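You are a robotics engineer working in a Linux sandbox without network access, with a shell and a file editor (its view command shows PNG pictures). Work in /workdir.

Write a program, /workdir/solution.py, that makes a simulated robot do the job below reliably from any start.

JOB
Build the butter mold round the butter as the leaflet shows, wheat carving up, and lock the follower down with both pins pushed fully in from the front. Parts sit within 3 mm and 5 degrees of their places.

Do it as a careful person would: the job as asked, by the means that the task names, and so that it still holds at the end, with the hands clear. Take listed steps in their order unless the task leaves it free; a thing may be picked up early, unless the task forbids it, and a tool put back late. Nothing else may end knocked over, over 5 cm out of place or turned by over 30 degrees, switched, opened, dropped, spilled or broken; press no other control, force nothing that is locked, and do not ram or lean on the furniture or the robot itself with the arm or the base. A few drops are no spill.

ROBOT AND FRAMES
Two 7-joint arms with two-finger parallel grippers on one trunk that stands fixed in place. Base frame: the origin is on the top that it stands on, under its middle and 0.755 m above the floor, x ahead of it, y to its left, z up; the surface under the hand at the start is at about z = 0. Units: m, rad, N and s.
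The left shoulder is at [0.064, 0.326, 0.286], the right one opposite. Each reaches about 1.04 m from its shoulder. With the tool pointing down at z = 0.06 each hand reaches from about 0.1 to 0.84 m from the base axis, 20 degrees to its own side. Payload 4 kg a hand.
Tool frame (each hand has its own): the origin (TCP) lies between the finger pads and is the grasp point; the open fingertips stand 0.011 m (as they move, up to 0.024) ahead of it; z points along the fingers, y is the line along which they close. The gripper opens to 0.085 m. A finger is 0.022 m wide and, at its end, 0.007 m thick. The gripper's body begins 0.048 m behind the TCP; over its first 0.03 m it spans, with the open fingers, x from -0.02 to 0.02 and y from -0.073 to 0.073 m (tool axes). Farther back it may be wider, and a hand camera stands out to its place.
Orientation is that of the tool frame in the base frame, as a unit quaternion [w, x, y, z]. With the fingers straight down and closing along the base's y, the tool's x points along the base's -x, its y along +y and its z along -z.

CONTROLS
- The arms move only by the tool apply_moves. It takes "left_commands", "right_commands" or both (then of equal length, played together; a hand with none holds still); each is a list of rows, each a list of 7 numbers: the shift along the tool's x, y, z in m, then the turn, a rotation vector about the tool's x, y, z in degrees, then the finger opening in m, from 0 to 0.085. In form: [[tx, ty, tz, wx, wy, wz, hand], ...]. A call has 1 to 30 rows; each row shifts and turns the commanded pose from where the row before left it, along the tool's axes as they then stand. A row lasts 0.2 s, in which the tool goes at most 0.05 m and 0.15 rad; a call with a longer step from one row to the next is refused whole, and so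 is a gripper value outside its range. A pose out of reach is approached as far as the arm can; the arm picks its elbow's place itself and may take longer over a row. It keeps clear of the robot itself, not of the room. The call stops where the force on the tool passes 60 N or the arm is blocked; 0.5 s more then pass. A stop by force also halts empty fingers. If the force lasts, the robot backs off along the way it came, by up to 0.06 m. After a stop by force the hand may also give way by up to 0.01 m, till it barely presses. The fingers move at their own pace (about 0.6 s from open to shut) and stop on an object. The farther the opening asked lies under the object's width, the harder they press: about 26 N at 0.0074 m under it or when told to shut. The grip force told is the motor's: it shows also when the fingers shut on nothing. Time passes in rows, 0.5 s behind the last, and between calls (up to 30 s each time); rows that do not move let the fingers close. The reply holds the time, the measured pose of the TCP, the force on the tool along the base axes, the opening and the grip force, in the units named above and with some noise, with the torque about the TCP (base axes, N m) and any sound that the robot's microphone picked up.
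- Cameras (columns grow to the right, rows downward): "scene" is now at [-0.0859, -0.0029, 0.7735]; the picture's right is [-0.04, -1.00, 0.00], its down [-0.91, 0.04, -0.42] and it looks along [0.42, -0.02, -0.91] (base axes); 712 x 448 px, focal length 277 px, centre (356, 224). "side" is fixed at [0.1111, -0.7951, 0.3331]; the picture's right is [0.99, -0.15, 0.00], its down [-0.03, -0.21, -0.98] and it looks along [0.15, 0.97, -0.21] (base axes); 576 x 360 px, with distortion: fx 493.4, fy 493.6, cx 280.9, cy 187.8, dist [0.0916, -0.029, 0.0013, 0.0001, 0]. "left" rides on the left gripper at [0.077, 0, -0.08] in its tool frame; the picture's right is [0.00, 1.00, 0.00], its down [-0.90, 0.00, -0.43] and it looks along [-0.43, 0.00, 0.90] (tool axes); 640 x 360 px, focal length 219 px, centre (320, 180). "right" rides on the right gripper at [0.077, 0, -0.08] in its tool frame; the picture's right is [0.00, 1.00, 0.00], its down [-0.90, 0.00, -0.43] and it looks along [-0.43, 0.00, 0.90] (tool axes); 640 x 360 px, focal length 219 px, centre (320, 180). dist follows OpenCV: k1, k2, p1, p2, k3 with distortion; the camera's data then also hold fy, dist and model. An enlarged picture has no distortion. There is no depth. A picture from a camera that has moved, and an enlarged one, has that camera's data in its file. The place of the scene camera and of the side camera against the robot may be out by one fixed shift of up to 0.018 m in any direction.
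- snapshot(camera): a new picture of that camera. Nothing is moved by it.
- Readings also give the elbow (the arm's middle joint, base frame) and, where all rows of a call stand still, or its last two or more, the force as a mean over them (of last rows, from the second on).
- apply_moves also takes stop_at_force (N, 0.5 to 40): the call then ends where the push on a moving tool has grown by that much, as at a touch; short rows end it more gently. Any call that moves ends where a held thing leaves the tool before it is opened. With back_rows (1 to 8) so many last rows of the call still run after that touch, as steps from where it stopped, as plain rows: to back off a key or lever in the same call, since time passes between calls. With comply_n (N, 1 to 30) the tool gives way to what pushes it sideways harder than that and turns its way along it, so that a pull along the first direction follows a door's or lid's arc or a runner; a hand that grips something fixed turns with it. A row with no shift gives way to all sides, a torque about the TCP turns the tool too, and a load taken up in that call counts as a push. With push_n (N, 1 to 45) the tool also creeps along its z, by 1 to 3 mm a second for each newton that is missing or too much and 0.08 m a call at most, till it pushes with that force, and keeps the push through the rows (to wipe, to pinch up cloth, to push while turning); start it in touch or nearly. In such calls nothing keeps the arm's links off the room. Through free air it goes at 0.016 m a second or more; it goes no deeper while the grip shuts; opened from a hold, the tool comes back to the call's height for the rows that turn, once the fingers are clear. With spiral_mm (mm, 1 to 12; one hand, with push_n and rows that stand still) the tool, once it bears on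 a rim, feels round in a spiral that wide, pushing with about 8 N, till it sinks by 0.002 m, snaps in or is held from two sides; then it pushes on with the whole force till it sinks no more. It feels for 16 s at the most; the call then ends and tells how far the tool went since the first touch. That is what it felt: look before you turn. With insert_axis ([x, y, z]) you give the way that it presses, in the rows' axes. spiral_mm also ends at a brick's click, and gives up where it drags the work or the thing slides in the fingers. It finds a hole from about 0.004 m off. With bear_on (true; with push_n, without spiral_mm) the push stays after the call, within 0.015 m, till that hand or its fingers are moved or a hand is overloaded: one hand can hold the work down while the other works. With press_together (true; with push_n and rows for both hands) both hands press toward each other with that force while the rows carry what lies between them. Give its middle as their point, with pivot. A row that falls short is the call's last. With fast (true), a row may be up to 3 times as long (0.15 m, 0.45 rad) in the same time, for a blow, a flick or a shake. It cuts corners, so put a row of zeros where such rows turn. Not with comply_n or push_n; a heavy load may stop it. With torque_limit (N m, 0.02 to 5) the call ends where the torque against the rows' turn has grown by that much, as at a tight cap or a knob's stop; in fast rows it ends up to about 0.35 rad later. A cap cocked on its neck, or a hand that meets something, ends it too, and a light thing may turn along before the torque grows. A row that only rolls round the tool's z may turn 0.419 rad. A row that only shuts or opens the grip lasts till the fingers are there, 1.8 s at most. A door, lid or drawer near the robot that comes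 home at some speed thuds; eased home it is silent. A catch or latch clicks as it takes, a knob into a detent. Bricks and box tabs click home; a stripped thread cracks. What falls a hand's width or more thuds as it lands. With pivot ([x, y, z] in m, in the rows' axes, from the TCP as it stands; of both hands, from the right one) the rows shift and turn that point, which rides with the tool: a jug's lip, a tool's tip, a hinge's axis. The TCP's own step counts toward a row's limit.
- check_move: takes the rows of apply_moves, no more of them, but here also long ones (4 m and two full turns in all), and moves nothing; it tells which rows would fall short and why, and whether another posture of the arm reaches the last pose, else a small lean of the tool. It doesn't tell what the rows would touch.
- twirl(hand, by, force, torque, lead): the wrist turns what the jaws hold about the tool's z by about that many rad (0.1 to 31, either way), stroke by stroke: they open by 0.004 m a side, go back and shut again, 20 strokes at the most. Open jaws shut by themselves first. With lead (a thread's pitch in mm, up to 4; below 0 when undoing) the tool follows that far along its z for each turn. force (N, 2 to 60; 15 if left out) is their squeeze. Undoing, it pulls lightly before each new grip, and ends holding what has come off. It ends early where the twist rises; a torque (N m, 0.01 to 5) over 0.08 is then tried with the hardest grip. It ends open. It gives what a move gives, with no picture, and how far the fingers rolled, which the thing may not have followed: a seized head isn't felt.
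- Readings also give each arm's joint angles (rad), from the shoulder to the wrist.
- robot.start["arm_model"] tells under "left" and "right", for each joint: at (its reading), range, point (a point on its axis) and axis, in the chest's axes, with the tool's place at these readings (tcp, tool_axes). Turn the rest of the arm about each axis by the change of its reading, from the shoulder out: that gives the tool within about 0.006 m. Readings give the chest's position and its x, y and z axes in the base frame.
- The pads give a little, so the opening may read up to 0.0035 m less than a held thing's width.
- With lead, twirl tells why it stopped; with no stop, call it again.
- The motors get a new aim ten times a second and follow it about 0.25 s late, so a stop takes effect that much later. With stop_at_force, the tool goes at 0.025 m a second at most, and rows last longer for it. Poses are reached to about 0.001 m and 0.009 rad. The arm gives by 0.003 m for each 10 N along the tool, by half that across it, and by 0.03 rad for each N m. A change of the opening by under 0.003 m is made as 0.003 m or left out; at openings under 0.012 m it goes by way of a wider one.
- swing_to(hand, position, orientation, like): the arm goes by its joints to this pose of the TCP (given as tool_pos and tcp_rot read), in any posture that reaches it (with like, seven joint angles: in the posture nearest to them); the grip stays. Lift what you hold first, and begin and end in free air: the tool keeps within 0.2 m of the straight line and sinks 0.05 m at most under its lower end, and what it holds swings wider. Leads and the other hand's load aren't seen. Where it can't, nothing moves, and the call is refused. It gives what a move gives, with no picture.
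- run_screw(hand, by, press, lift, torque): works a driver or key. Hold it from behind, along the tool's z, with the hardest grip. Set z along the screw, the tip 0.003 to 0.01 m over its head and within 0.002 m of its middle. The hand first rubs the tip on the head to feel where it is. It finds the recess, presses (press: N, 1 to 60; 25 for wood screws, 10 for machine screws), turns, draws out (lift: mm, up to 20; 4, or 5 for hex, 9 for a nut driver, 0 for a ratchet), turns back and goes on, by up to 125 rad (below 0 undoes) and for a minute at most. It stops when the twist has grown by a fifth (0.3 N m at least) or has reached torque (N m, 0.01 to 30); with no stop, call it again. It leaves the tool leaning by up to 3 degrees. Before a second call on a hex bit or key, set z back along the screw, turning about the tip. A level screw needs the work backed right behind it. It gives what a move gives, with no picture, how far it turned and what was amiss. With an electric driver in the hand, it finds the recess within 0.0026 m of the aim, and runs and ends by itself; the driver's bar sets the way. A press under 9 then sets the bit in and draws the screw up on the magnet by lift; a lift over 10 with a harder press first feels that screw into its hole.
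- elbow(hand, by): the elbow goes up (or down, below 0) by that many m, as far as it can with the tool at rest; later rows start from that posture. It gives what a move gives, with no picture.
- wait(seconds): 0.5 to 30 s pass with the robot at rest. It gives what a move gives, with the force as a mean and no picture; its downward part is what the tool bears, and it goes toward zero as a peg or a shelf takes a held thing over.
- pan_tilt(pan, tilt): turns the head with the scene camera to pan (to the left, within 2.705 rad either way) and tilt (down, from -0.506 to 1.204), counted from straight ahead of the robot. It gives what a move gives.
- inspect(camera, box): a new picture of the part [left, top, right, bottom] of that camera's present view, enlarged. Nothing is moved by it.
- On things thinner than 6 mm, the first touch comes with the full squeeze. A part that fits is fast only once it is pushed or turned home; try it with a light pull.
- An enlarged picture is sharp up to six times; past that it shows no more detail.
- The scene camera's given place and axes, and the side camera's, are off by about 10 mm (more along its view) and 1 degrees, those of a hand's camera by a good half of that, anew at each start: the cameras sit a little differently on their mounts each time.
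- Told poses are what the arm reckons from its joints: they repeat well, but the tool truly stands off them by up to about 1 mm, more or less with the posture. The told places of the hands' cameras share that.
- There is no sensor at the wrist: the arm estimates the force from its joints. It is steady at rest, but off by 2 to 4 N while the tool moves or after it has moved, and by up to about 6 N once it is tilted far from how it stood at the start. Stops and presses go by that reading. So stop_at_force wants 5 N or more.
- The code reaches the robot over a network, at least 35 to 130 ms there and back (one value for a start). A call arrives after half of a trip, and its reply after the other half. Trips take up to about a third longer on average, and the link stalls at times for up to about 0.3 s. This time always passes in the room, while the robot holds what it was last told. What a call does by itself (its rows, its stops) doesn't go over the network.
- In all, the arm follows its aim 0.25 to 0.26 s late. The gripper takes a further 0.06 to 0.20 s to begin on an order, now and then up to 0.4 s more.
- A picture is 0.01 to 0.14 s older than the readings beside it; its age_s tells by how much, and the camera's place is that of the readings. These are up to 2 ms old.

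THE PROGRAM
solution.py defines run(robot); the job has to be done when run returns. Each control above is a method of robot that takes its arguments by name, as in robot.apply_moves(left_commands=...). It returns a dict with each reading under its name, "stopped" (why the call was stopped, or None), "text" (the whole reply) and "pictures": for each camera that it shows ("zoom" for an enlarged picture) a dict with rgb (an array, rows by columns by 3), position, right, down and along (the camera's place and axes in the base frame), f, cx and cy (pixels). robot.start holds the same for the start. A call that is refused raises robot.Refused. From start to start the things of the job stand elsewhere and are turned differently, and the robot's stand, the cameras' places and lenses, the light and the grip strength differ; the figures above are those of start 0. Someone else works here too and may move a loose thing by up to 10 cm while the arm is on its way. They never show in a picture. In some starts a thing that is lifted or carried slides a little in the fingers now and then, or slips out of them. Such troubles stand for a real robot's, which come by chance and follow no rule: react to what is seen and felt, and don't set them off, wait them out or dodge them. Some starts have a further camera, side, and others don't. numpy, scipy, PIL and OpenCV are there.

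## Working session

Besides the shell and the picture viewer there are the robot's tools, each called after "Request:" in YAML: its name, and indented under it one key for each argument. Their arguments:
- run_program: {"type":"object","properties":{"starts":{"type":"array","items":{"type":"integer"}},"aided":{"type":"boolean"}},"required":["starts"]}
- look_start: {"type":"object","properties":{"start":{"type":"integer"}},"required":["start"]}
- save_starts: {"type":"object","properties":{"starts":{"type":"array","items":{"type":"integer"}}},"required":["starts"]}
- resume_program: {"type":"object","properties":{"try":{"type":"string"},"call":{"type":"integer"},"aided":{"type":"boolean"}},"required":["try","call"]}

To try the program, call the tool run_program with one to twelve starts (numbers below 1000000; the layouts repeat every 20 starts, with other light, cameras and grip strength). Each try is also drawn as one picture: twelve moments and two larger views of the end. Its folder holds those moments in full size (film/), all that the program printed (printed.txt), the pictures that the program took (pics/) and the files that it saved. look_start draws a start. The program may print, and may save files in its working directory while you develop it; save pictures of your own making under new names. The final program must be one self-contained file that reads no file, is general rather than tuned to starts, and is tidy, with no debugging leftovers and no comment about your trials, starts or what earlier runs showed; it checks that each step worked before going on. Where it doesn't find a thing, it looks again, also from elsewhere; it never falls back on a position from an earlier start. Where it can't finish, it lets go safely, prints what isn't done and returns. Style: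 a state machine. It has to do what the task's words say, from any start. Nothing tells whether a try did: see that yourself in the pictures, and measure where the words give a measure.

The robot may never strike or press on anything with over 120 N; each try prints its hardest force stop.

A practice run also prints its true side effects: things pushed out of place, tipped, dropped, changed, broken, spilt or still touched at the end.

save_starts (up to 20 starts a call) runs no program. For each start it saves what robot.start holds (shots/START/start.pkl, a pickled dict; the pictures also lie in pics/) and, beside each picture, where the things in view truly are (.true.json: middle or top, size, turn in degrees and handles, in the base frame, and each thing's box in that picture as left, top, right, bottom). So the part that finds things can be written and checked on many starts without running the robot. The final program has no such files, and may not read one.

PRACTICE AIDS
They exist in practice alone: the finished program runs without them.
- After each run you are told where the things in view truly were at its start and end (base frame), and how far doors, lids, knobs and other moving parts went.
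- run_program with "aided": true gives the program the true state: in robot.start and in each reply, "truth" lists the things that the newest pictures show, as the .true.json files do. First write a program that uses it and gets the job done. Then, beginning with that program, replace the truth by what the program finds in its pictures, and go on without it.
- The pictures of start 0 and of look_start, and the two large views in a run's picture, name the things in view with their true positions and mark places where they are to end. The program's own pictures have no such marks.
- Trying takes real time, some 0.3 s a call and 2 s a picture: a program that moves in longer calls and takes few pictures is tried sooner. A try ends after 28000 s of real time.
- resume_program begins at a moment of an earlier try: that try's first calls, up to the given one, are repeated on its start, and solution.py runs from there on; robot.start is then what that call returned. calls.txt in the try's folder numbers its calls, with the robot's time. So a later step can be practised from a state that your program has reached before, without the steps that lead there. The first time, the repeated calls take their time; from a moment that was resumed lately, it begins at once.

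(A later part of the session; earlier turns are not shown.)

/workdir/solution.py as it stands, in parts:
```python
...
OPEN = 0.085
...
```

```bash
cd /workdir && cat src/z_dev.py build.sh h7.py h8.py rp8.py; grep -n -E "pass_over" runs/063_start81*/log.txt; grep -h intact runs/063_start81*/log.txt | awk '{print $2}' | sort | uniq -c
```

```text
# ---- development logging
import pickle, time, os
np.set_printoptions(precision=1, suppress=True, linewidth=220)
K6 = np.array([1e3, 1e3, 1e3, 57.296, 57.296, 57.296])
LOG = open('log.txt', 'w', buffering=1); TRUTH = {}; COUNT = [0]
def log(*a): print(*a, file=LOG)
KEY = {'wheat': BLOCK, 'short': SHORT, 'long': LONG, 'worked': BUTTER, 'follower': FOLLOWER, 'pin': PIN, 'slab': SLAB}
class Spy:
    def __init__(s, robot): s.robot = robot; s.start = robot.start; s.Refused = robot.Refused; s.n = 0; s.last = {}
    def __getattr__(s, name):
        def call(**kw):
            s.n += 1
            try: r = getattr(s.robot, name)(**kw)
            except s.Refused as e: log('    REFUSED', name, e); raise
            if name == 'check_move' and 'fall short' in r['text']: log('    check:', r['text'].replace(' hand would fall short', '')[:110])
            if r.get('stopped'): log(f'    #{s.n} {name} stopped:', r['stopped'][:95])
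            if name == 'swing_to': log('    swing', kw['hand'], s.last.get(kw['hand'] + '_joint angles'), '->', r[kw['hand'] + '_joint angles'])
            if 'clock' in r:
                s.last = r
                ex = [l for l in r['text'].split('\n') if not l.startswith(('stopped', 'left', 'right', 'chest', 'head', 'clock'))]
                if ex: log(f'    #{s.n} text', str(ex)[:200])
            if r.get('truth') and r.get('pictures'):
                t = r['truth']; t = t['things'] if isinstance(t, dict) else t
                for k, kind in KEY.items():
                    new = [u for u in t if k in u['name']]
                    if new: TRUTH[kind] = new
            return r
        return call
def versus(kind, pose):
    kind = KINDS.get(kind.name, SLAB)
    if kind not in TRUTH: return ''
    b = kind.shape.corners; c = apply(pose, (b.min(0) + b.max(0)) / 2)
    if kind is SLAB: c = c + [0, 0, 0.003]
    t = min(TRUTH[kind], key=lambda t: np.linalg.norm(t['centre'] - c))
    return f"err {(c - t['centre']) * 1000} (true yaw {t['yaw']} tilt {t['tilt']})"
def ptxt(pose):
    e = Rotation.from_matrix(pose[:3, :3]).as_euler('ZYX', degrees=True)
    return f'{pose[:3, 3] * 1000} {e}'
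def pack(v): return dict(png=cv2.imencode('.png', v.raw)[1], pose=v.pose, f=v.f, centre=v.centre, covers=v.covers, grey=v.grey)
_vinit = View.__init__
def vinit(s, picture, *a, **k): _vinit(s, picture, *a, **k); s.raw = picture['rgb']
View.__init__ = vinit
_best = best_fit
def best_fit(kind, guesses, views, doubt, reach, solids=(), rating=belief):
    import sys
    sure, pose = _best(kind, guesses, views, doubt, reach, solids, rating)
    who = sys._getframe(1).f_code.co_name
    if who in ('held_fit', 'seated_fit'): who = sys._getframe(2).f_code.co_name
    return note(who, kind, guesses, views, doubt, reach, solids, sure, pose)
_resting = resting_fit
def resting_fit(kind, guesses, views, reach, solids):
    import sys
    sure, pose = _resting(kind, guesses, views, reach, solids)
    return note(sys._getframe(1).f_code.co_name, kind, guesses, views, LOOSE, reach, solids, sure, pose)
def note(who, kind, guesses, views, doubt, reach, solids, sure, pose):
    if who not in ('search', 'loose_fit', '<genexpr>', 'free_fit') and (who != 'still_there' or sure < 0.65):
        COUNT[0] += 1
        log(f'    [{COUNT[0]}] {who} {kind.name} {sure:.2f}', [round(float(belief(kind.shape, kind.tint, pose, [v], solids)), 2) for v in views] if len(views) > 1 else '', ptxt(pose), versus(kind, pose))
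        if who not in ('measure_mold', 'still_there') or sure < 0.6:
            pickle.dump(dict(kind=kind.name, guesses=guesses, views=[pack(v) for v in views], doubt=doubt, reach=reach, solids=solids, pose=pose, truth=TRUTH.get(kind)), open(f'fit{COUNT[0]}.pkl', 'wb'))
    return sure, pose
_free = free_fit
def free_fit(kind, near, views, slab, solids):
    t = time.time(); sure, pose = _free(kind, near, views, slab, solids); log('    free_fit took', round(time.time() - t))
    return note('survey', kind, near, views, LOOSE, 0, solids, sure, pose)
_search = search
def search(kind, view, middle, extent, *a, **k):
    found = _search(kind, view, middle, extent, *a, **k)
    if kind is not SLAB or not found or found[0][0] < 0.75:
        log('    search', kind.name, extent[0], [(round(float(s), 2), *(p[:3, 3] * 1000).round().astype(int).tolist()) for s, p in found[:4]])
    return found
_pinch = Arm.pinch
STROKES = []
_grip = Arm.grip
def grip(s, o): _grip(s, o); STROKES.append(f"{o * 1000:.1f}>{s.width * 1000:.1f}:{s.read('gripper_force')}")
Arm.grip = grip
def pinch(s, w): STROKES.clear(); r = _pinch(s, w); log('    pinch', ' '.join(STROKES)); return r
Arm.pinch = pinch
_move = Arm.move
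def move(s, *t, **k):
    ok = _move(s, *t, **k)
    if not ok or k.get('guard'): log('    move', s.name, ok, 'off', (s.pose[:3, 3] - t[-1][:3, 3]) * 1000, round(apart(s.pose, t[-1])[1], 1), s.read('force'), s.read('joint angles') if not k.get('guard') else '')
    return ok
Arm.move = move
_av = Job.all_views
def all_views(s, arm): v = _av(s, arm); log('    intact', round(float(s.intact), 2), len(v)); return v
Job.all_views = all_views
_po = Job.pass_over_mold
def pass_over_mold(s): log('    pass_over_mold'); return _po(s)
Job.pass_over_mold = pass_over_mold
KINDS = {k.name: k for k in (SLAB, BLOCK, SHORT, LONG, BUTTER, FOLLOWER, PIN)}
def cams(job): return (job.rig.scene, *(a.camera for a in job.rig.arms))
def save(job, spy):
    start = {k: v for k, v in dict(spy.start).items() if k != 'pictures'}; start['pictures'] = {k: dict(v) for k, v in spy.start['pictures'].items()}
    return dict(n=spy.n, start=start, readings={k: v for k, v in job.rig.readings.items() if k != 'pictures'}, cams=[(c.mount, c.grey, c.whole.pose) for c in cams(job)], arms=[(a.aim, a.opening) for a in job.rig.arms],
                slab=job.slab, placed={STEPS.index(k): v for k, v in job.placed.items()}, loose=[(p.kind.name, p.pose) for p in job.loose], stands=job.stands)
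def restore(job, st):
    job.rig.readings = st['readings']; job.slab = st['slab']; job.placed = {STEPS[k]: v for k, v in st['placed'].items()}; job.mold = mold_of(job.placed)
    job.loose = [Part(KINDS[k], p) for k, p in st['loose']]; job.stands = st.get('stands', [])
    for c, v in zip(cams(job), st['cams']): c.mount, c.grey, c.whole.pose = v
    for a, v in zip(job.rig.arms, st['arms']): a.aim, a.opening = v
RESUME = UNTIL = HOOK = LOST = None
def run(robot):
    spy = Spy(robot); t0 = time.time(); trail = []
    if RESUME:
        st = pickle.load(open(RESUME, 'rb')); spy.start = st['start']; job = Job(spy); restore(job, st); spy.n = st['n']
    else: job = Job(spy)
    for name in STATES:
        def wrap(f=getattr(job, name), name=name):
            trail.append(name)
            if name == 'next_step': pickle.dump(save(job, spy), open(f'state{spy.n}.pkl', 'wb')); return f()
            log(f"{name} #{spy.n} t={job.rig.readings['clock']} real={time.time() - t0:.0f}", job.step.name if job.step and name == 'find_part' else '',
                job.grasp.name if name == 'approach' else '', (ptxt(job.part.pose), versus(job.part.kind, job.part.pose)) if name == 'take' else '',
                (job.grasp.arm.width, job.grasp.arm.read('gripper_force')) if name in ('carry', 'insert', 'dropped', 'hand_over') else '')
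            return f()
        setattr(job, name, wrap)
    if RESUME: job.prepare = job.next_step
    if LOST:
        job.step = next(s for s in STEPS if s not in job.placed); job.rig.readings = spy.wait(seconds=0.5)
        for a in job.rig.arms: a.aim, a.opening = a.pose, min(a.width, OPEN)
        for k, p in LOST[1:]:
            p = min((q for q in job.loose if q.kind is k), key=lambda q: np.linalg.norm(q.middle[:2] - np.array(p) * MM), default=None)
            if p: job.loose.remove(p); k.stand is None or job.stands.append((p.pose, k.stand))
        job.part = Part(job.step.kind, shift(*np.array(LOST[0]) * MM)); job.prepare = job.survey
    if HOOK: HOOK(job, spy)
    if UNTIL is not None:
        inner = job.next_step
        job.next_step = lambda: inner() if len(job.placed) < UNTIL else None
    job.run()
    for c in (job.rig.scene, *(a.camera for a in job.rig.arms)): log(c.name, untwist(c.mount) * K6, np.array(c.grey) * 100)
    for s, p in job.placed.items(): log(s.name, untwist(inv(nearest_twin(s.kind, s.place, p)) @ p) * K6)
    print({n: trail.count(n) for n in ('find_part', 'approach', 'carry', 'dropped', 'put_back', 'push_pin', 'hand_over', 'survey', 'straighten_pin', 'push_clear')}, round(time.time() - t0))
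STATES = [n for n in 'next_step prepare find_slab find_part plan_grasp approach take carry dropped insert put_back let_go check push_pin finish hand_over survey straighten_pin push_clear'.split() if hasattr(Job, n)]
#!/bin/bash
cd /workdir; cat src/a_geom.py src/b_vision.py src/c_kit.py src/d_robot.py src/e_job.py > solution.py
[ "$1" = dev ] && cat src/z_dev.py >> solution.py
[ -n "$2" ] && echo "RESUME = '$(ls /workdir/runs/$2*/state$3.pkl)'" >> solution.py
[ -n "$4" ] && echo "$4" >> solution.py
python3 -m py_compile solution.py && wc -l solution.py
def HOOK(job, spy):
    for name in ('lower', 'slide_in'):
        def low(start, end, lower=getattr(job, name)):
            d = MISS[STEPS.index(job.step)].pop(0) if MISS.get(STEPS.index(job.step)) else None
            off = np.eye(4)
            if d:
                c = shift(*end[:3, 3]); off = shift(d[0] * MM, d[1] * MM) @ c @ turn('z', d[2]) @ inv(c)
                log('SABOTAGE miss', d); job.grasp.arm.travel(off @ start)
            ok = lower(off @ start, off @ end); log('lower', ok); return ok
        setattr(job, name, low)
def HOOK(job, spy):
    inner = job.slide_in; todo = list(SHORTS)
    def slide_in(start, end):
        if job.step.kind is PIN and todo:
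            s = todo.pop(0); log('SABOTAGE out', s)
            if s: end = job.slab @ shift(-s * MM) @ job.step.place @ job.grasp.hold
        return inner(start, end)
    job.slide_in = slide_in
from rp import *
j=Job.__new__(Job); j.slab=shift(0.265,-0.02,SLAB_TOP); j.placed={s:s.place for s in STEPS[:3]}; j.step=STEPS[3]
j.loose=[Part(FOLLOWER,shift(.3,.135,BOARD_TOP)),Part(LONG,shift(.33,-.235,BOARD_TOP)@ACROSS),Part(LONG,shift(.395,-.235,BOARD_TOP)@ACROSS)]
j.stands=[(shift(.355,y,BOARD_TOP),SHORT.stand) for y in (.265,.2)]
for x,y,yaw in ((105,7,-2),(100,7,0),(92,7,0),(93,60,0),(100,-40,5),(110,-60,-10),(112,100,0),(123,65,0),(120,0,60),(115,0,90),(108,30,15)):
    j.part=Part(BUTTER,shift(.265+x*MM,-.02+y*MM,BOARD_TOP)@turn('z',yaw)@ACROSS); t=time.time()
    r=j.finger_room(j.part.pose); p=next(j.pushes(),None)
    print((x,y,yaw),'room',round(r*1e3,1),None if p is None else ((p[0]-j.slab)[:3,3]*1e3,(p[1]-p[0])[:3,3]*1e3,round(heading(p[0]))),round(time.time()-t,1))
      1 0.86
      2 0.87
      6 0.88
     19 0.89
     16 0.9
      9 0.91
      3 0.92
      2 0.93
      3 0.94
      3 0.95
```

```bash
cd /workdir && cat rp.py; ls runs/062_start814 runs/063_start814 | head -100; sed -n 1,400p runs/062_start814/calls.txt | awk '{print substr($0,1,110)}' | sed -n '140,185p'
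```

```text
# offline replay of a clean run from its pictures
from t6 import *
import t6, types
def pic(run,n):
    f=glob.glob(f'/workdir/runs/{run}/pics/{n:03d}_*.png')[0] if isinstance(n,int) else f'/workdir/runs/{run}/pics/{n}.png'
    d=json.load(open(f[:-3]+'json')); d['rgb']=cv2.imread(f)[...,::-1].copy(); return d
def campose(d):
    return frame(d['position'],Rotation.from_matrix(np.stack([d['right'],d['down'],d['along']],1)).as_matrix())
_l=json.load(open('/workdir/start0/pics/000_left.json'))
_t=frame([0.3946,0.2368,0.3405],Rotation.from_quat([-0.001,1.0,0.0,0.001]).as_matrix())
ON_TOOL=inv(_t)@campose(_l)
def mk(run,n,mount=np.eye(4),grey=(0,.1),covers=()):
    d=pic(run,n); v=View(d,mount,covers,grey); v.raw=d['rgb']; v.told=campose(d); return v
def grey_of(slab,views):
    points=apply(slab,SLAB_SHAPE.core)
    return np.median(tint_of(np.vstack([v.sample(v.project(points))[v.shows(points)] for v in views])),axis=0)
def calib(run,ns,slab):
    views,sight=[],[]
    for n in ns:
        v=mk(run,n); v.covers=[(v.told@inv(ON_TOOL),finger_boxes(0.085))]
        if (pose:=sight_slab(v,slab[:3,3],(0.06,0.06))) is not None:
            views.append(v); sight.append(pose if (inv(levelled(pose,0))@pose)[0,0]>0 else pose@HALF_TURN); slab=levelled(pose,SLAB_TOP)
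    mount,slab=hand_eye(views,sight); told=views[0].pose
    for v in views: v.pose=v.pose@mount
    slab=fit(SLAB_SHAPE,slab,views,spread(3,3,0,0,0,1),3*MM,mount_doubt=spread(3,3,3,.5,.5,.5))
    return inv(told)@views[0].pose,grey_of(slab,views),slab
def calib_scene(run,n,slab):
    v=mk(run,n); told=v.pose; pose=sight_slab(v,slab[:3,3],(0.06,0.06))
    v.pose=shift(*slab[:3,3]-pose[:3,3])@told
    fit(SLAB_SHAPE,slab,[v],FIXED,4*MM,mount_doubt=spread(12,12,15,.8,.8,.8))
    return inv(told)@v.pose,grey_of(slab,[v])
runs/062_start814:
calls.txt
film
film.png
pics
printed.txt
solution.py

runs/063_start814:
calls.txt
film
film.png
fit1.pkl
fit100.pkl
fit101.pkl
fit102.pkl
fit103.pkl
fit104.pkl
fit105.pkl
fit106.pkl
fit107.pkl
fit11.pkl
fit13.pkl
fit14.pkl
fit15.pkl
fit16.pkl
fit18.pkl
fit2.pkl
fit20.pkl
fit22.pkl
fit23.pkl
fit24.pkl
fit25.pkl
fit27.pkl
fit28.pkl
fit3.pkl
fit30.pkl
fit31.pkl
fit33.pkl
fit34.pkl
fit35.pkl
fit36.pkl
fit38.pkl
fit39.pkl
fit4.pkl
fit41.pkl
fit43.pkl
fit44.pkl
fit45.pkl
fit46.pkl
fit48.pkl
fit5.pkl
fit50.pkl
fit52.pkl
fit53.pkl
fit54.pkl
fit55.pkl
fit57.pkl
fit59.pkl
fit6.pkl
fit61.pkl
fit62.pkl
fit63.pkl
fit64.pkl
fit66.pkl
fit68.pkl
fit7.pkl
fit70.pkl
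fit72.pkl
fit73.pkl
fit74.pkl
fit75.pkl
fit78.pkl
fit80.pkl
fit82.pkl
fit84.pkl
fit86.pkl
fit87.pkl
fit88.pkl
fit89.pkl
fit9.pkl
fit92.pkl
fit94.pkl
fit96.pkl
fit98.pkl
log.txt
pics
printed.txt
solution.py
state127.pkl
state159.pkl
state251.pkl
state284.pkl
state317.pkl
state34.pkl
state353.pkl
state402.pkl
state451.pkl
state95.pkl
140 269.7 s check_move
141 276.3 s apply_moves
142 278.5 s apply_moves
143 278.5 s snapshot
144 278.6 s check_move
145 281.8 s apply_moves
146 281.9 s snapshot
147 281.9 s check_move
148 285.1 s apply_moves
149 285.2 s snapshot
150 285.3 s check_move
151 288.4 s apply_moves
152 288.5 s snapshot
153 297.6 s apply_moves
154 297.6 s inspect
155 297.9 s inspect
156 312.7 s inspect
157 312.9 s inspect
158 316.3 s check_move
159 322.9 s apply_moves
160 325.2 s apply_moves
161 325.3 s snapshot
162 325.4 s check_move
163 328.7 s apply_moves
164 328.8 s snapshot
165 328.9 s check_move
166 332.3 s apply_moves
167 332.3 s snapshot
168 332.4 s check_move
169 335.6 s apply_moves
170 335.7 s snapshot
171 346.7 s apply_moves
172 346.8 s inspect
173 347.0 s inspect
174 347.8 s inspect
175 348.1 s inspect
176 351.5 s check_move
177 358.0 s apply_moves
178 360.4 s apply_moves
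179 360.5 s snapshot
180 360.6 s check_move
181 363.9 s apply_moves
182 364.0 s snapshot
183 364.1 s check_move
184 367.5 s apply_moves
185 367.5 s snapshot
```

```bash
cd /workdir && cat src/d_robot.py
```

```text
# ---------------------------------------------------------------- the robot

OPEN = 0.085
WRIST = 0.31            # from the TCP back to the wrist
FRONT_LANE = 0.20       # sideways travel keeps this far ahead of the trunk


def fingertip(opening):
    """How far the fingertips stand ahead of the TCP."""
    return np.sqrt(0.0575 ** 2 - (opening / 2 - 0.0057) ** 2) - 0.0335


def finger_boxes(opening):
    tip, pad = fingertip(opening) / MM, opening / 2 / MM
    half = [(-11, 11, pad, pad + 8, tip - 12, tip), (-11, 11, pad, pad + 13, tip - 40, tip - 8),
            (-14, 14, pad, pad + 22, tip - 58, tip - 36), (-8, 8, pad, pad + 33, tip - 62, tip - 42),
            (-8, 8, pad, pad / 2 + 53, tip - 80, tip - 58), (-8, 8, 10, 69, -95, tip - 75),
            (-20, 20, 0, pad + 14, -85, -48), (-20, 20, 0.65 * pad + 3, pad + 14, -48, tip - 45)]
    return box_grid([box for side in half for box in mirrored(side, 1)])


def hand_boxes(opening):
    body_and_camera = box_grid([(-40, 40, -43, 43, -310, -85), (40, 100, -46, 46, -115, -78)])
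    return np.vstack([finger_boxes(opening), body_and_camera])


def heading(tool):
    """The tool's turn about the vertical, in degrees."""
    r = tool[:3, :3] @ DOWN[:3, :3].T
    return np.degrees(np.arctan2(r[1, 0] - r[0, 1], r[0, 0] + r[1, 1]))


def route(start, end, height):
    """Waypoints from one pose to another: up to a height, across in front of the trunk, and down."""
    high = [at_height(pose, max(height, pose[2, 3])) for pose in (start, end)]
    ahead = [shift(x=max(0.0, FRONT_LANE - pose[0, 3])) @ pose for pose in high]
    return [high[0], *ahead, high[1], end]


class Camera:
    """A camera, with what has been learnt of its mount and its colour cast."""

    def __init__(self, rig, name):
        self.rig, self.name, self.mount, self.grey = rig, name, np.eye(4), (0.0, 0.1)
        self.whole = View(rig.robot.start['pictures'][name])

    def pose(self):
        return self.whole.pose

    def covers(self):
        return [solid for arm in self.rig.arms
                for solid in ([(arm.pose, finger_boxes(arm.width))] if arm.name == self.name else arm.solids)]

    def look(self, points=None):
        """A new picture; enlarged, where points are given, so that it just holds them."""
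        size = np.array(self.whole.image.shape[1::-1])
        share = 1.0
        if points is not None:
            pixels = np.clip(self.whole.pixels(apply(inv(self.pose() @ self.mount), points)), 0, size)
            share = max(0.2, ((np.ptp(pixels, axis=0) + 12) / size).max())
        if share > 0.8:
            picture = self.rig.robot.snapshot(camera=self.name)['pictures'][self.name]
        else:
            corner = np.clip((pixels.min(0) + pixels.max(0) - share * size) / 2, 0, (1 - share) * size)
            box = [int(round(v)) for v in (*corner, *(corner + share * size))]
            picture = self.rig.robot.inspect(camera=self.name, box=box)['pictures']['zoom']
        return View(picture, self.mount, self.covers(), self.grey)

    def learn_grey(self, slab, views):
        """Take the colour cast from the grey slab."""
        points = apply(slab, SLAB_SHAPE.core)
        colours = np.vstack([view.sample(view.project(points))[view.shows(points)] for view in views])
        self.grey = np.median(tint_of(colours), axis=0)
        for view in views:
            view.grey = self.grey


class HandCamera(Camera):
    def __init__(self, arm):
        super().__init__(arm.rig, arm.name)
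        self.arm, self.on_tool = arm, inv(arm.pose) @ self.whole.pose

    def pose(self):
        return self.arm.pose @ self.on_tool

    def facing(self, eye, target):
        """The tool's pose that has this camera at the eye, under the hand, looking at the target."""
        along = unit(np.subtract(target, eye))
        right = unit(np.cross(UP, along))
        return frame(eye, np.stack([right, np.cross(along, right), along], 1)) @ inv(self.on_tool)


class Arm:
    """Moves one arm through poses in the base frame. `aim` follows the robot's commanded pose."""

    def __init__(self, rig, name):
        self.rig, self.name, self.side = rig, name, 1 if name == 'left' else -1
        self.shoulder = np.array([0.06, 0.33 * self.side, 0.286])
        self.aim, self.opening, self.emptied = self.pose, OPEN, False
        self.camera = HandCamera(self)
        self.parking = self.camera.facing((0.31, 0.57 * self.side, 0.36), (0.27, 0, 0))

    @property
    def solids(self):
        """The hand, the forearm and the upper arm."""
        joints = apply(self.pose, [0, 0, -WRIST]), np.array(self.read('elbow')), self.shoulder
        return [(self.pose, hand_boxes(self.width)), *(beam(a, b, 0.05) for a, b in chain(joints))]

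    def read(self, key):
        return self.rig.readings[f'{self.name}_{key}']

    @property
    def pose(self):
        return frame(self.read('tool_pos'), Rotation.from_quat(np.roll(self.read('tcp_rot'), -1)).as_matrix())

    @property
    def width(self):
        return self.read('width')

    @property
    def touching(self):
        return bool(self.rig.readings['stopped']) or np.linalg.norm(self.read('force')) > 9

    def azimuth(self, tool):
        x, y, _ = apply(tool, [0, 0, -WRIST]) - self.shoulder
        return np.degrees(np.arctan2(y, x))

    def winding(self, tool, near=165):
        """The tool's heading, counted so that the last joint can follow it."""
        middle = self.azimuth(tool) + self.side * near
        return middle + (heading(tool) - middle + 180) % 360 - 180

    def ease(self, tool):
        """1 for a pose well within reach, 0 for one at its edge."""
        stretch = np.linalg.norm(apply(tool, [0, 0, -WRIST]) - self.shoulder)
        wound = self.side * (self.winding(tool) - self.azimuth(tool))
        return min((stretch - 0.245) / 0.05, (0.73 - stretch) / 0.1, (wound - 10) / 40, (345 - wound) / 40, 1)

    def path(self, targets, step, twist_step):
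        poses = [self.aim]
        start = self.winding(self.aim, 180 - np.degrees(self.read('joint angles')[6]))
        for target in targets:
            origin, end = poses[-1], self.winding(target)
            upright_a, upright_b = (turn('z', -yaw) @ frame(rotation=pose[:3, :3])
                                    for yaw, pose in ((start, origin), (end, target)))
            lean, run = untwist(inv(upright_a) @ upright_b), target[:3, 3] - origin[:3, 3]
            angle = np.radians(abs(end - start)) + np.linalg.norm(lean)
            count = int(np.ceil(max(np.linalg.norm(run) / step, angle / twist_step) - 1e-6))
            for t in np.linspace(0, 1, count + 1)[1:]:
                yaw = start + t * (end - start)
                poses.append(shift(*origin[:3, 3] + t * run) @ turn('z', yaw) @ upright_a @ twist(t * lean))
            start = end
        return poses

    def rows(self, poses):
        steps = [untwist(inv(a) @ b) for a, b in zip(poses, poses[1:])]
        return [[*map(float, step[:3]), *map(float, np.degrees(step[3:])), self.opening] for step in steps]

    def reaches(self, *targets):
        poses = self.path(targets, 0.4, 0.8)
        try:
            reply = self.rig.robot.check_move(**{f'{self.name}_commands': self.rows([*poses, poses[-1]])})
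        except self.rig.robot.Refused:
            return False
        return 'fall short' not in reply['text']

    def command(self, rows, **options):
        self.rig.readings = self.rig.robot.apply_moves(**{f'{self.name}_commands': rows}, **options)
        self.emptied |= 'left the tool' in (self.rig.readings['stopped'] or '')
        return self.rig.readings['stopped']

    def move(self, *targets, opening=None, step=0.035, guard=None):
        """Go through the targets; with a guard (N), only up to a touch. Tells whether it got there."""
        if opening is not None:
            self.opening = float(opening)
        poses = self.path(targets, step, 0.14)
        rows = self.rows([*poses, poses[-1]])
        for first in range(0, len(rows), 30):
            if self.command(rows[first:first + 30], **({'stop_at_force': guard} if guard else {})):
                self.aim = self.pose
                return False
        distance, angle = apart(poses[-1], self.pose)
        arrived = distance < 2 * MM and angle < 1.2
        if guard:
            self.aim = poses[-1]
        else:
            self.aim = poses[-1] @ twist(0.4 * untwist(inv(poses[-1]) @ self.pose)) if arrived else self.pose
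        return arrived

    def travel(self, *targets, **options):
        """Move through free air, and once more to the last target if the arm ends beside it, touching nothing."""
        if self.move(*targets, **options):
            return True
        return not self.touching and apart(self.aim, targets[-1])[0] < 0.02 and self.move(targets[-1])

    def rise(self, height):
        """Go up to a height; aslant, where the other arm is in the way straight up."""
        for _ in range(3):
            if self.aim[2, 3] > height - 5 * MM or self.reaches(at_height(self.aim, height)):
                break
            self.move(shift(0.025, 0.025 * self.side, 0.02) @ self.aim)
        self.move(at_height(self.aim, max(height, self.aim[2, 3])))

    def grip(self, opening):
        self.opening = float(opening)
        self.command(self.rows([self.aim, self.aim]))
        self.emptied = self.read('gripper_force') < 0.8

    def pinch(self, width):
        """Close on a soft thing by short strokes, until one of them ends with just enough force to carry it.

        The jaws squeeze hard once they are asked for much over a millimetre less than the width, so most
        strokes stay short of that.
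        """
        for depth in (-0.7, 0.1, 0.6, *np.linspace(0.95, 1.25, 18), 1.4, 1.6, 2.0, 2.8, 3.7, 4.5, 5.3):
            opening, forces = width - depth * MM, []
            self.grip(opening + 3.4 * MM)
            while len(forces) < 3 and min(forces, default=1.0) >= 1.0:
                self.grip(opening)
                forces.append(self.read('gripper_force'))
            if len(forces) == 3 and np.mean(forces) >= 1.45:
                return

    def holds(self, width):
        """Whether a thing of that width is in the fingers; a soft one may press back very little."""
        pressing = self.read('gripper_force') > 0.8 or not self.emptied
        return pressing and abs(self.width - width) < min(6 * MM, 0.6 * width)

    def park(self, height):
        """Stand aside with the open hand, in the posture from which the whole board is in reach."""
        if apart(self.pose, self.parking)[0] > 5 * MM and not self.move(*route(self.aim, self.parking, height)):
            self.rise(height)
            self.travel(*route(self.aim, self.parking, height))
        joints = self.read('joint angles')
        if joints[1] < 0 or joints[5] < 0 or apart(self.pose, self.parking)[0] > 5 * MM:
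            self.rise(0.26)
            self.rig.readings = self.rig.robot.swing_to(
                hand=self.name, position=self.parking[:3, 3].tolist(), like=[-1.0, 0.5, 0.0, 1.3, 0.0, 1.5, 0.0],
                orientation=np.roll(Rotation.from_matrix(self.parking[:3, :3]).as_quat(), 1).tolist())
            self.aim = self.pose
        if self.opening != OPEN:
            self.grip(OPEN)


class Rig:
    def __init__(self, robot):
        self.robot, self.readings = robot, robot.start
        self.arms = [Arm(self, 'left'), Arm(self, 'right')]
        self.scene = Camera(self, 'scene')

    def other(self, arm):
        return self.arms[arm is self.arms[0]]

    def turn_head(self, pan, tilt):
        self.readings = self.robot.pan_tilt(pan=pan, tilt=tilt)
        self.scene.whole = View(self.robot.snapshot(camera='scene')['pictures']['scene'])
```

```bash
cd /workdir && cat > h9.py <<'EOF'
def HOOK(job, spy):
    job.rig.readings = spy.wait(seconds=0.5)
    for a in job.rig.arms: a.aim, a.opening = a.pose, OPEN
UNTIL = 4
EOF
./build.sh dev 063_start814 159 "$(cat h9.py)"; tail -6 solution.py
```

```text
2079 solution.py
STATES = [n for n in 'next_step prepare find_slab find_part plan_grasp approach take carry dropped insert put_back let_go check push_pin finish hand_over survey straighten_pin push_clear'.split() if hasattr(Job, n)]
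RESUME = '/workdir/runs/063_start814/state159.pkl'
def HOOK(job, spy):
    job.rig.readings = spy.wait(seconds=0.5)
    for a in job.rig.arms: a.aim, a.opening = a.pose, OPEN
UNTIL = 4
```

Request:
resume_program:
  try: "062_start814"
  call: 153
  aided: true

```text
start 814: the program ran to its end; ended at 546 s after 163 calls; force stops 0; side effects: none; picture: runs/064_start814/film.png
truly, at the start (base frame, m): carved wheat block middle [0.212, 0.256, 0.018], turned -140.0 degrees; short end wall middle [0.355, 0.265, 0.046], turned 0.0 degrees; long side wall middle [0.33, -0.235, 0.046], turned -90.0 degrees; locking pin middle [0.236, -0.19, 0.03], turned -90.0 degrees; short end wall middle [0.355, 0.2, 0.046], turned 0.0 degrees; long side wall middle [0.395, -0.235, 0.046], turned -90.0 degrees; locking pin middle [0.236, -0.265, 0.03], turned -90.0 degrees; worked butter middle [0.388, 0.045, 0.023], turned -90.0 degrees; follower middle [0.3, 0.135, 0.039], turned 0.0 degrees; dinner candle middle [0.645, 0.343, 0.238], turned 105.0 degrees; leaflet middle [0.665, 0.05, 0.133], turned -90.0 degrees; candlestick middle [0.646, 0.342, 0.07], turned -79.0 degrees; soapstone slab middle [0.265, -0.02, 0.028], turned -90.0 degrees; butter making board middle [0.3, -0.02, 0.017], turned -90.0 degrees; dinner candle middle [0.699, 0.518, 0.238], turned 102.0 degrees
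truly, at the end (base frame, m): carved wheat block middle [0.265, -0.02, 0.044], turned -90.0 degrees; short end wall middle [0.266, 0.037, 0.064], turned 0.0 degrees; long side wall middle [0.33, -0.235, 0.046], turned -90.0 degrees; locking pin middle [0.236, -0.19, 0.03], turned -90.0 degrees; short end wall middle [0.265, -0.077, 0.064], turned 0.0 degrees; long side wall middle [0.395, -0.235, 0.046], turned -90.0 degrees; locking pin middle [0.236, -0.265, 0.03], turned -90.0 degrees; worked butter middle [0.265, -0.021, 0.061], turned -90.0 degrees; follower middle [0.3, 0.135, 0.039], turned 0.0 degrees; soapstone slab middle [0.265, -0.02, 0.028], turned -90.0 degrees; butter making board middle [0.3, -0.02, 0.017], turned -90.0 degrees; dinner candle middle [0.645, 0.343, 0.238], turned 105.0 degrees; leaflet middle [0.665, 0.05, 0.133], turned -90.0 degrees; candlestick middle [0.646, 0.342, 0.07], turned -79.0 degrees
{'find_part': 4, 'approach': 1, 'carry': 1, 'dropped': 0, 'put_back': 0, 'push_pin': 0, 'hand_over': 0, 'survey': 3, 'straighten_pin': 0, 'push_clear': 2} 206
```

```bash
cd /workdir && cut -c1-200 runs/064_start814/log.txt
```

```text
find_part #160 t=298.9 real=1 the butter   
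    [1] still_there butter 0.07  [383.3  44.4  11.4] [89.9  0.  -0.1] err [13.3 57.4 -0.6] (true yaw -92.0 tilt 0)
    search butter 0.22 [(0.87, 369, -13, 12), (0.64, 384, -13, 12)]
plan_grasp #161 t=298.9 real=5    
survey #161 t=298.9 real=5    
    move right False off [-1.7  1.6  2.1] 0.3 [-0.6, 0.9, 0.4] [0.11, 0.7, -1.278, 1.765, 0.71, 1.232, 1.576]
    search butter 0.12 [(0.94, 370, -13, 12), (0.48, 376, -11, 0)]
    search butter 0.12 [(0.88, 369, -14, 12), (0.54, 369, -4, 12), (0.41, 368, -17, 0)]
    free_fit took 7
    [2] survey butter 0.87 [0.87, 0.96, 0.97, 0.91] [368.6 -13.2  13. ] [88.1  0.2  1.1] err [-1.1 -0.2  1. ] (true yaw -92.0 tilt 0)
find_part #175 t=322.9 real=29 the butter   
    [3] back_to_displaced end wall 0.88  [264.6 -76.3  29.6] [-179.7   -0.1    0.3] err [-0.3  0.9 -0.4] (true yaw 0.0 tilt 0)
    [4] back_to_displaced end wall 0.88  [263.9  38.1  30.1] [-179.8    0.2    0. ] err [-2.2  1.2  0.1] (true yaw 0.0 tilt 0)
plan_grasp #178 t=333.4 real=35    
push_clear #179 t=333.4 real=36    
    move left False off [-2.5 -0.8  2.5] 0.5 [1.7, 0.9, -0.7] [0.873, 0.705, -0.131, 1.628, 0.11, 0.81, -1.011]
    move left True off [ 0.2  0.2 -0.5] 0.2 [1.4, 1.3, 0.1] 
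    move left True off [ 1.2 -0.1  0.4] 0.2 [1.1, -0.9, 0.7] 
survey #185 t=348.5 real=47    
    move left False off [-2.1 -0.2  1.6] 0.5 [-0.8, -1.9, 2.3] [-0.424, 0.222, 0.56, 1.695, -0.382, 1.754, -0.478]
    move left False off [ 0.1 -0.9  2.2] 0.3 [-0.6, -0.5, 0.5] [0.365, 0.436, -0.672, 1.773, 0.305, 1.038, 1.974]
    search butter 0.12 [(0.86, 375, 19, 12), (0.63, 384, 19, 12), (0.49, 381, 16, 0)]
    search butter 0.12 [(0.92, 375, 19, 12), (0.51, 376, 22, 0)]
    free_fit took 6
    [5] survey butter 0.92 [0.89, 0.96, 0.97, 0.94] [375.2  18.5  11.8] [86.5  0.1  0.5] err [-0.7  0.5 -0.2] (true yaw -94.0 tilt 0)
find_part #203 t=376.8 real=71 the butter   
    [6] back_to_displaced end wall 0.88  [264.6 -76.3  29.6] [-179.8   -0.1    0.3] err [-0.3  0.9 -0.4] (true yaw 0.0 tilt 0)
    [7] back_to_displaced end wall 0.88  [263.9  38.   30.1] [-179.8    0.2    0.2] err [-2.2  1.1  0.1] (true yaw 0.0 tilt 0)
plan_grasp #206 t=386.4 real=78    
push_clear #207 t=386.4 real=78    
    move left True off [-1.2 -0.6 -0.3] 0.2 [0.7, 1.2, -0.1] 
    #210 apply_moves stopped: stopped in row 11 (left hand): the force on the tool changed by as much as was asked; the comma
    move left False off [ -1.8 -12.6   0.1] 0.2 [-0.6, -1.0, -0.1] 
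survey #212 t=399.3 real=86    
    search butter 0.12 [(0.93, 378, 42, 12), (0.55, 379, 52, 12), (0.46, 384, 44, 0), (0.41, 385, 55, 0)]
    search butter 0.12 [(0.88, 377, 43, 12), (0.45, 376, 47, 0)]
    free_fit took 7
    [8] survey butter 0.91 [0.91, 0.87, 0.97, 0.96] [377.8  42.   12.1] [85.3 -1.1 -2.5] err [-0.7  0.8  0.1] (true yaw -95.0 tilt 0)
find_part #227 t=424.1 real=107 the butter   
    swing left [1.292, -0.614, 1.604, 1.705, 0.082, 1.616, -1.251] -> [-0.59, 0.222, 0.346, 1.684, -0.361, 1.738, -0.52]
    [9] back_to_displaced end wall 0.88  [264.7 -76.3  29.6] [-179.7   -0.1    0.3] err [-0.3  0.9 -0.4] (true yaw 0.0 tilt 0)
    [10] back_to_displaced end wall 0.89  [263.9  38.   30.1] [-179.8    0.2    0.1] err [-2.2  1.1  0.1] (true yaw 0.0 tilt 0)
plan_grasp #232 t=440.4 real=117    
approach #233 t=440.4 real=118  (('right', 0, 0, 1), -10)  
    [11] approach butter 0.93  [377.2  41.   11.9] [85.1  0.   0. ] err [-0.8 -0.  -0.1] (true yaw -95.0 tilt 0)
    move right True off [ 0.4  0.8 -0.7] 0.3 [-0.4, -0.8, 0.1] 
    [12] approach butter 0.91 [0.97, 0.93] [377.4  41.   12.1] [85.2  0.   0. ] err [-0.6 -0.   0.1] (true yaw -95.0 tilt 0)
take #238 t=453.5 real=126   ('[377.4  41.   12.1] [85.2  0.   0. ]', 'err [-0.6 -0.   0.1] (true yaw -95.0 tilt 0)') 
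    move right True off [-0.  -0.  -0.7] 0.4 [0.1, 0.5, 0.5] 
    [13] take butter 0.99  [377.7  40.7  12. ] [85.2  0.2  0.1] err [-0.3 -0.3  0. ] (true yaw -95.0 tilt 0)
    pinch 54.1>54.1:0.0 50.7>51.2:0.4 53.3>54.4:0.0 49.9>50.4:0.5 52.8>53.6:0.1 49.4>49.9:0.5 52.5>52.8:0.0 49.1>49.3:0.9 52.4>52.5:0.1 49.0>49.6:1.0 49.0>49.6:0.1 52.4>52.8:0.0 49.0>49.9:0.3 52.4>52.
carry #303 t=526.0 real=184    (0.0493, 1.7)
insert #307 t=531.8 real=189    (0.0488, 1.5)
    [14] measure_mold mold 0.87  [264.1 -20.2  38. ] [-0.  -0.1 -0. ] err [-0.8 -0.2 -0. ] (true yaw -90.0 tilt 0)
    intact 0.88 3
    [15] measure_hold butter 0.91 [0.84, 0.96, 0.98] [263.  -19.  136.3] [-89.8   0.8   0.1] err [-1.  -0.1  0.3] (true yaw -90.0 tilt 1)
    [16] measure_mold mold 0.87  [264.2 -20.1  37.9] [-0.1 -0.1 -0.1] err [-0.7 -0.1 -0.1] (true yaw -90.0 tilt 0)
    intact 0.88 3
    [17] measure_hold butter 0.91 [0.85, 0.96, 0.98] [263.8 -20.2 105.4] [-89.6   0.1   0.2] err [-1.3  0.8  0.4] (true yaw -90.0 tilt 0)
    move right True off [-0.1 -1.   0. ] 0.2 [0.8, 0.2, -0.1] 
let_go #315 t=541.5 real=201    
check #317 t=543.8 real=202    
    [18] measure_mold mold 0.85  [264.  -20.3  38.3] [-0.  -0.  -0.1] err [-1.  -0.3  0.3] (true yaw -90.0 tilt 0)
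    intact 0.88 3
    [19] check butter 0.88 [0.82, 0.98, 0.85] [264.1 -20.9  51.2] [-90.3   1.   -0.1] err [-0.9 -0.1  1.2] (true yaw -90.0 tilt 0)
scene [-22.2   2.3   5.7   0.2  -0.1  -0.5] [-3.5 10.7]
left [-0.5 -1.4  1.3 -0.1  0.  -0.3] [-2.6 11.1]
right [-3.8  4.1  7.7 -0.6 -0.3  0.8] [ 2.5 12.9]
the wheat block [ 0.1  0.5  0.2  0.2 -0.   0.1]
the right end wall [ 0.3  0.4 -0.4  0.2 -0.   0.1]
the left end wall [-0.5 -0.1  0.1  0.   0.2 -0.2]
the butter [ 0.7  0.   0.9 -0.1  1.1 -0.3]
```

View /workdir/runs/064_start814/film.png

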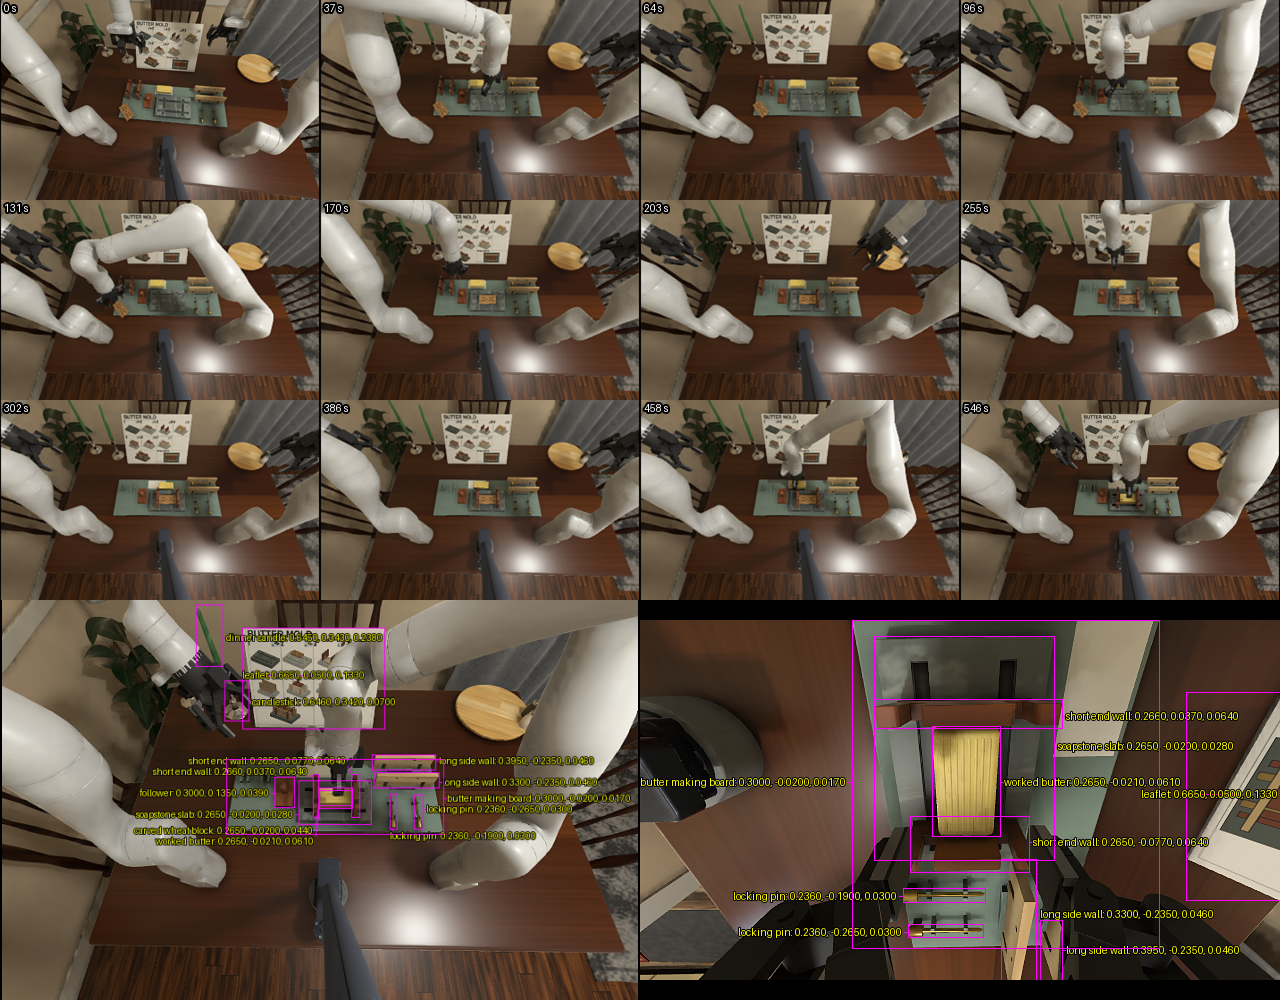

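```bash
cd /workdir && ls runs/063_start813/state*; grep -n "find_part" runs/063_start813/log.txt
```

```text
runs/063_start813/state133.pkl
runs/063_start813/state185.pkl
runs/063_start813/state218.pkl
runs/063_start813/state251.pkl
runs/063_start813/state287.pkl
runs/063_start813/state341.pkl
runs/063_start813/state35.pkl
runs/063_start813/state405.pkl
runs/063_start813/state66.pkl
runs/063_start813/state98.pkl
3:find_part #35 t=113.4 real=99 the wheat block   
34:find_part #66 t=169.9 real=160 the right end wall   
59:find_part #98 t=212.3 real=198 the left end wall   
86:find_part #133 t=260.6 real=239 the butter   
111:find_part #185 t=332.2 real=309 the back wall   
136:find_part #218 t=382.8 real=357 the front wall   
161:find_part #251 t=436.0 real=404 the follower   
189:find_part #287 t=488.8 real=455 the left pin   
228:find_part #341 t=587.5 real=556 the right pin   
```

```bash
cd /workdir && ./build.sh dev 063_start813 287 "$(cat h7.py; echo 'MISS = {7: [(0, 4.5, 0)], 8: [(0, -3, 0)]}')"; tail -3 solution.py
```

```text
2086 solution.py
            ok = lower(off @ start, off @ end); log('lower', ok); return ok
        setattr(job, name, low)
MISS = {7: [(0, 4.5, 0)], 8: [(0, -3, 0)]}
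```

Request:
resume_program:
  try: "063_start813"
  call: 287
  aided: true

```text
start 813: the program ran to its end; ended at 709 s after 133 calls; force stops 0; side effects: none; picture: runs/065_start813/film.png
truly, at the start (base frame, m): carved wheat block middle [0.205, 0.154, 0.018], turned 159.0 degrees; short end wall middle [0.355, 0.165, 0.046], turned 0.0 degrees; long side wall middle [0.33, -0.335, 0.046], turned -90.0 degrees; locking pin middle [0.236, -0.29, 0.03], turned -90.0 degrees; short end wall middle [0.355, 0.1, 0.046], turned 0.0 degrees; long side wall middle [0.395, -0.335, 0.046], turned -90.0 degrees; locking pin middle [0.236, -0.365, 0.03], turned -90.0 degrees; worked butter middle [0.387, -0.119, 0.023], turned 75.0 degrees; follower middle [0.3, 0.035, 0.039], turned 0.0 degrees; dinner candle middle [0.655, 0.255, 0.238], turned 105.0 degrees; leaflet middle [0.665, -0.05, 0.133], turned -90.0 degrees; serving turntable middle [0.615, -0.673, 0.022], turned to -0.0 degrees (shut 0.0, open 360.0); butter making board middle [0.3, -0.12, 0.017], turned -90.0 degrees; soapstone slab middle [0.265, -0.12, 0.028], turned -90.0 degrees; candlestick middle [0.656, 0.254, 0.07], turned -79.0 degrees; dinner candle middle [0.651, 0.431, 0.238], turned 104.0 degrees
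truly, at the end (base frame, m): carved wheat block middle [0.265, -0.12, 0.044], turned 90.0 degrees; short end wall middle [0.266, -0.063, 0.064], turned 0.0 degrees; long side wall middle [0.299, -0.12, 0.064], turned -90.0 degrees; locking pin middle [0.259, -0.09, 0.086], turned -90.0 degrees; short end wall middle [0.266, -0.177, 0.064], turned 0.0 degrees; long side wall middle [0.231, -0.12, 0.064], turned -90.0 degrees; locking pin middle [0.259, -0.151, 0.086], turned -90.0 degrees; worked butter middle [0.265, -0.12, 0.061], turned 90.0 degrees; follower middle [0.266, -0.12, 0.099], turned -90.0 degrees; dinner candle middle [0.651, 0.431, 0.238], turned 104.0 degrees; dinner candle middle [0.655, 0.255, 0.238], turned 105.0 degrees
truly, parts that move: serving turntable turns from 0 (shut) to 360 (open) degrees: -0 at the start, -0 to -0 on the way, -0 at the end
The mold is built and both pins are in.
{'find_part': 2, 'approach': 3, 'carry': 2, 'dropped': 0, 'put_back': 0, 'push_pin': 2, 'hand_over': 0, 'survey': 0, 'straighten_pin': 0, 'push_clear': 0} 224
```

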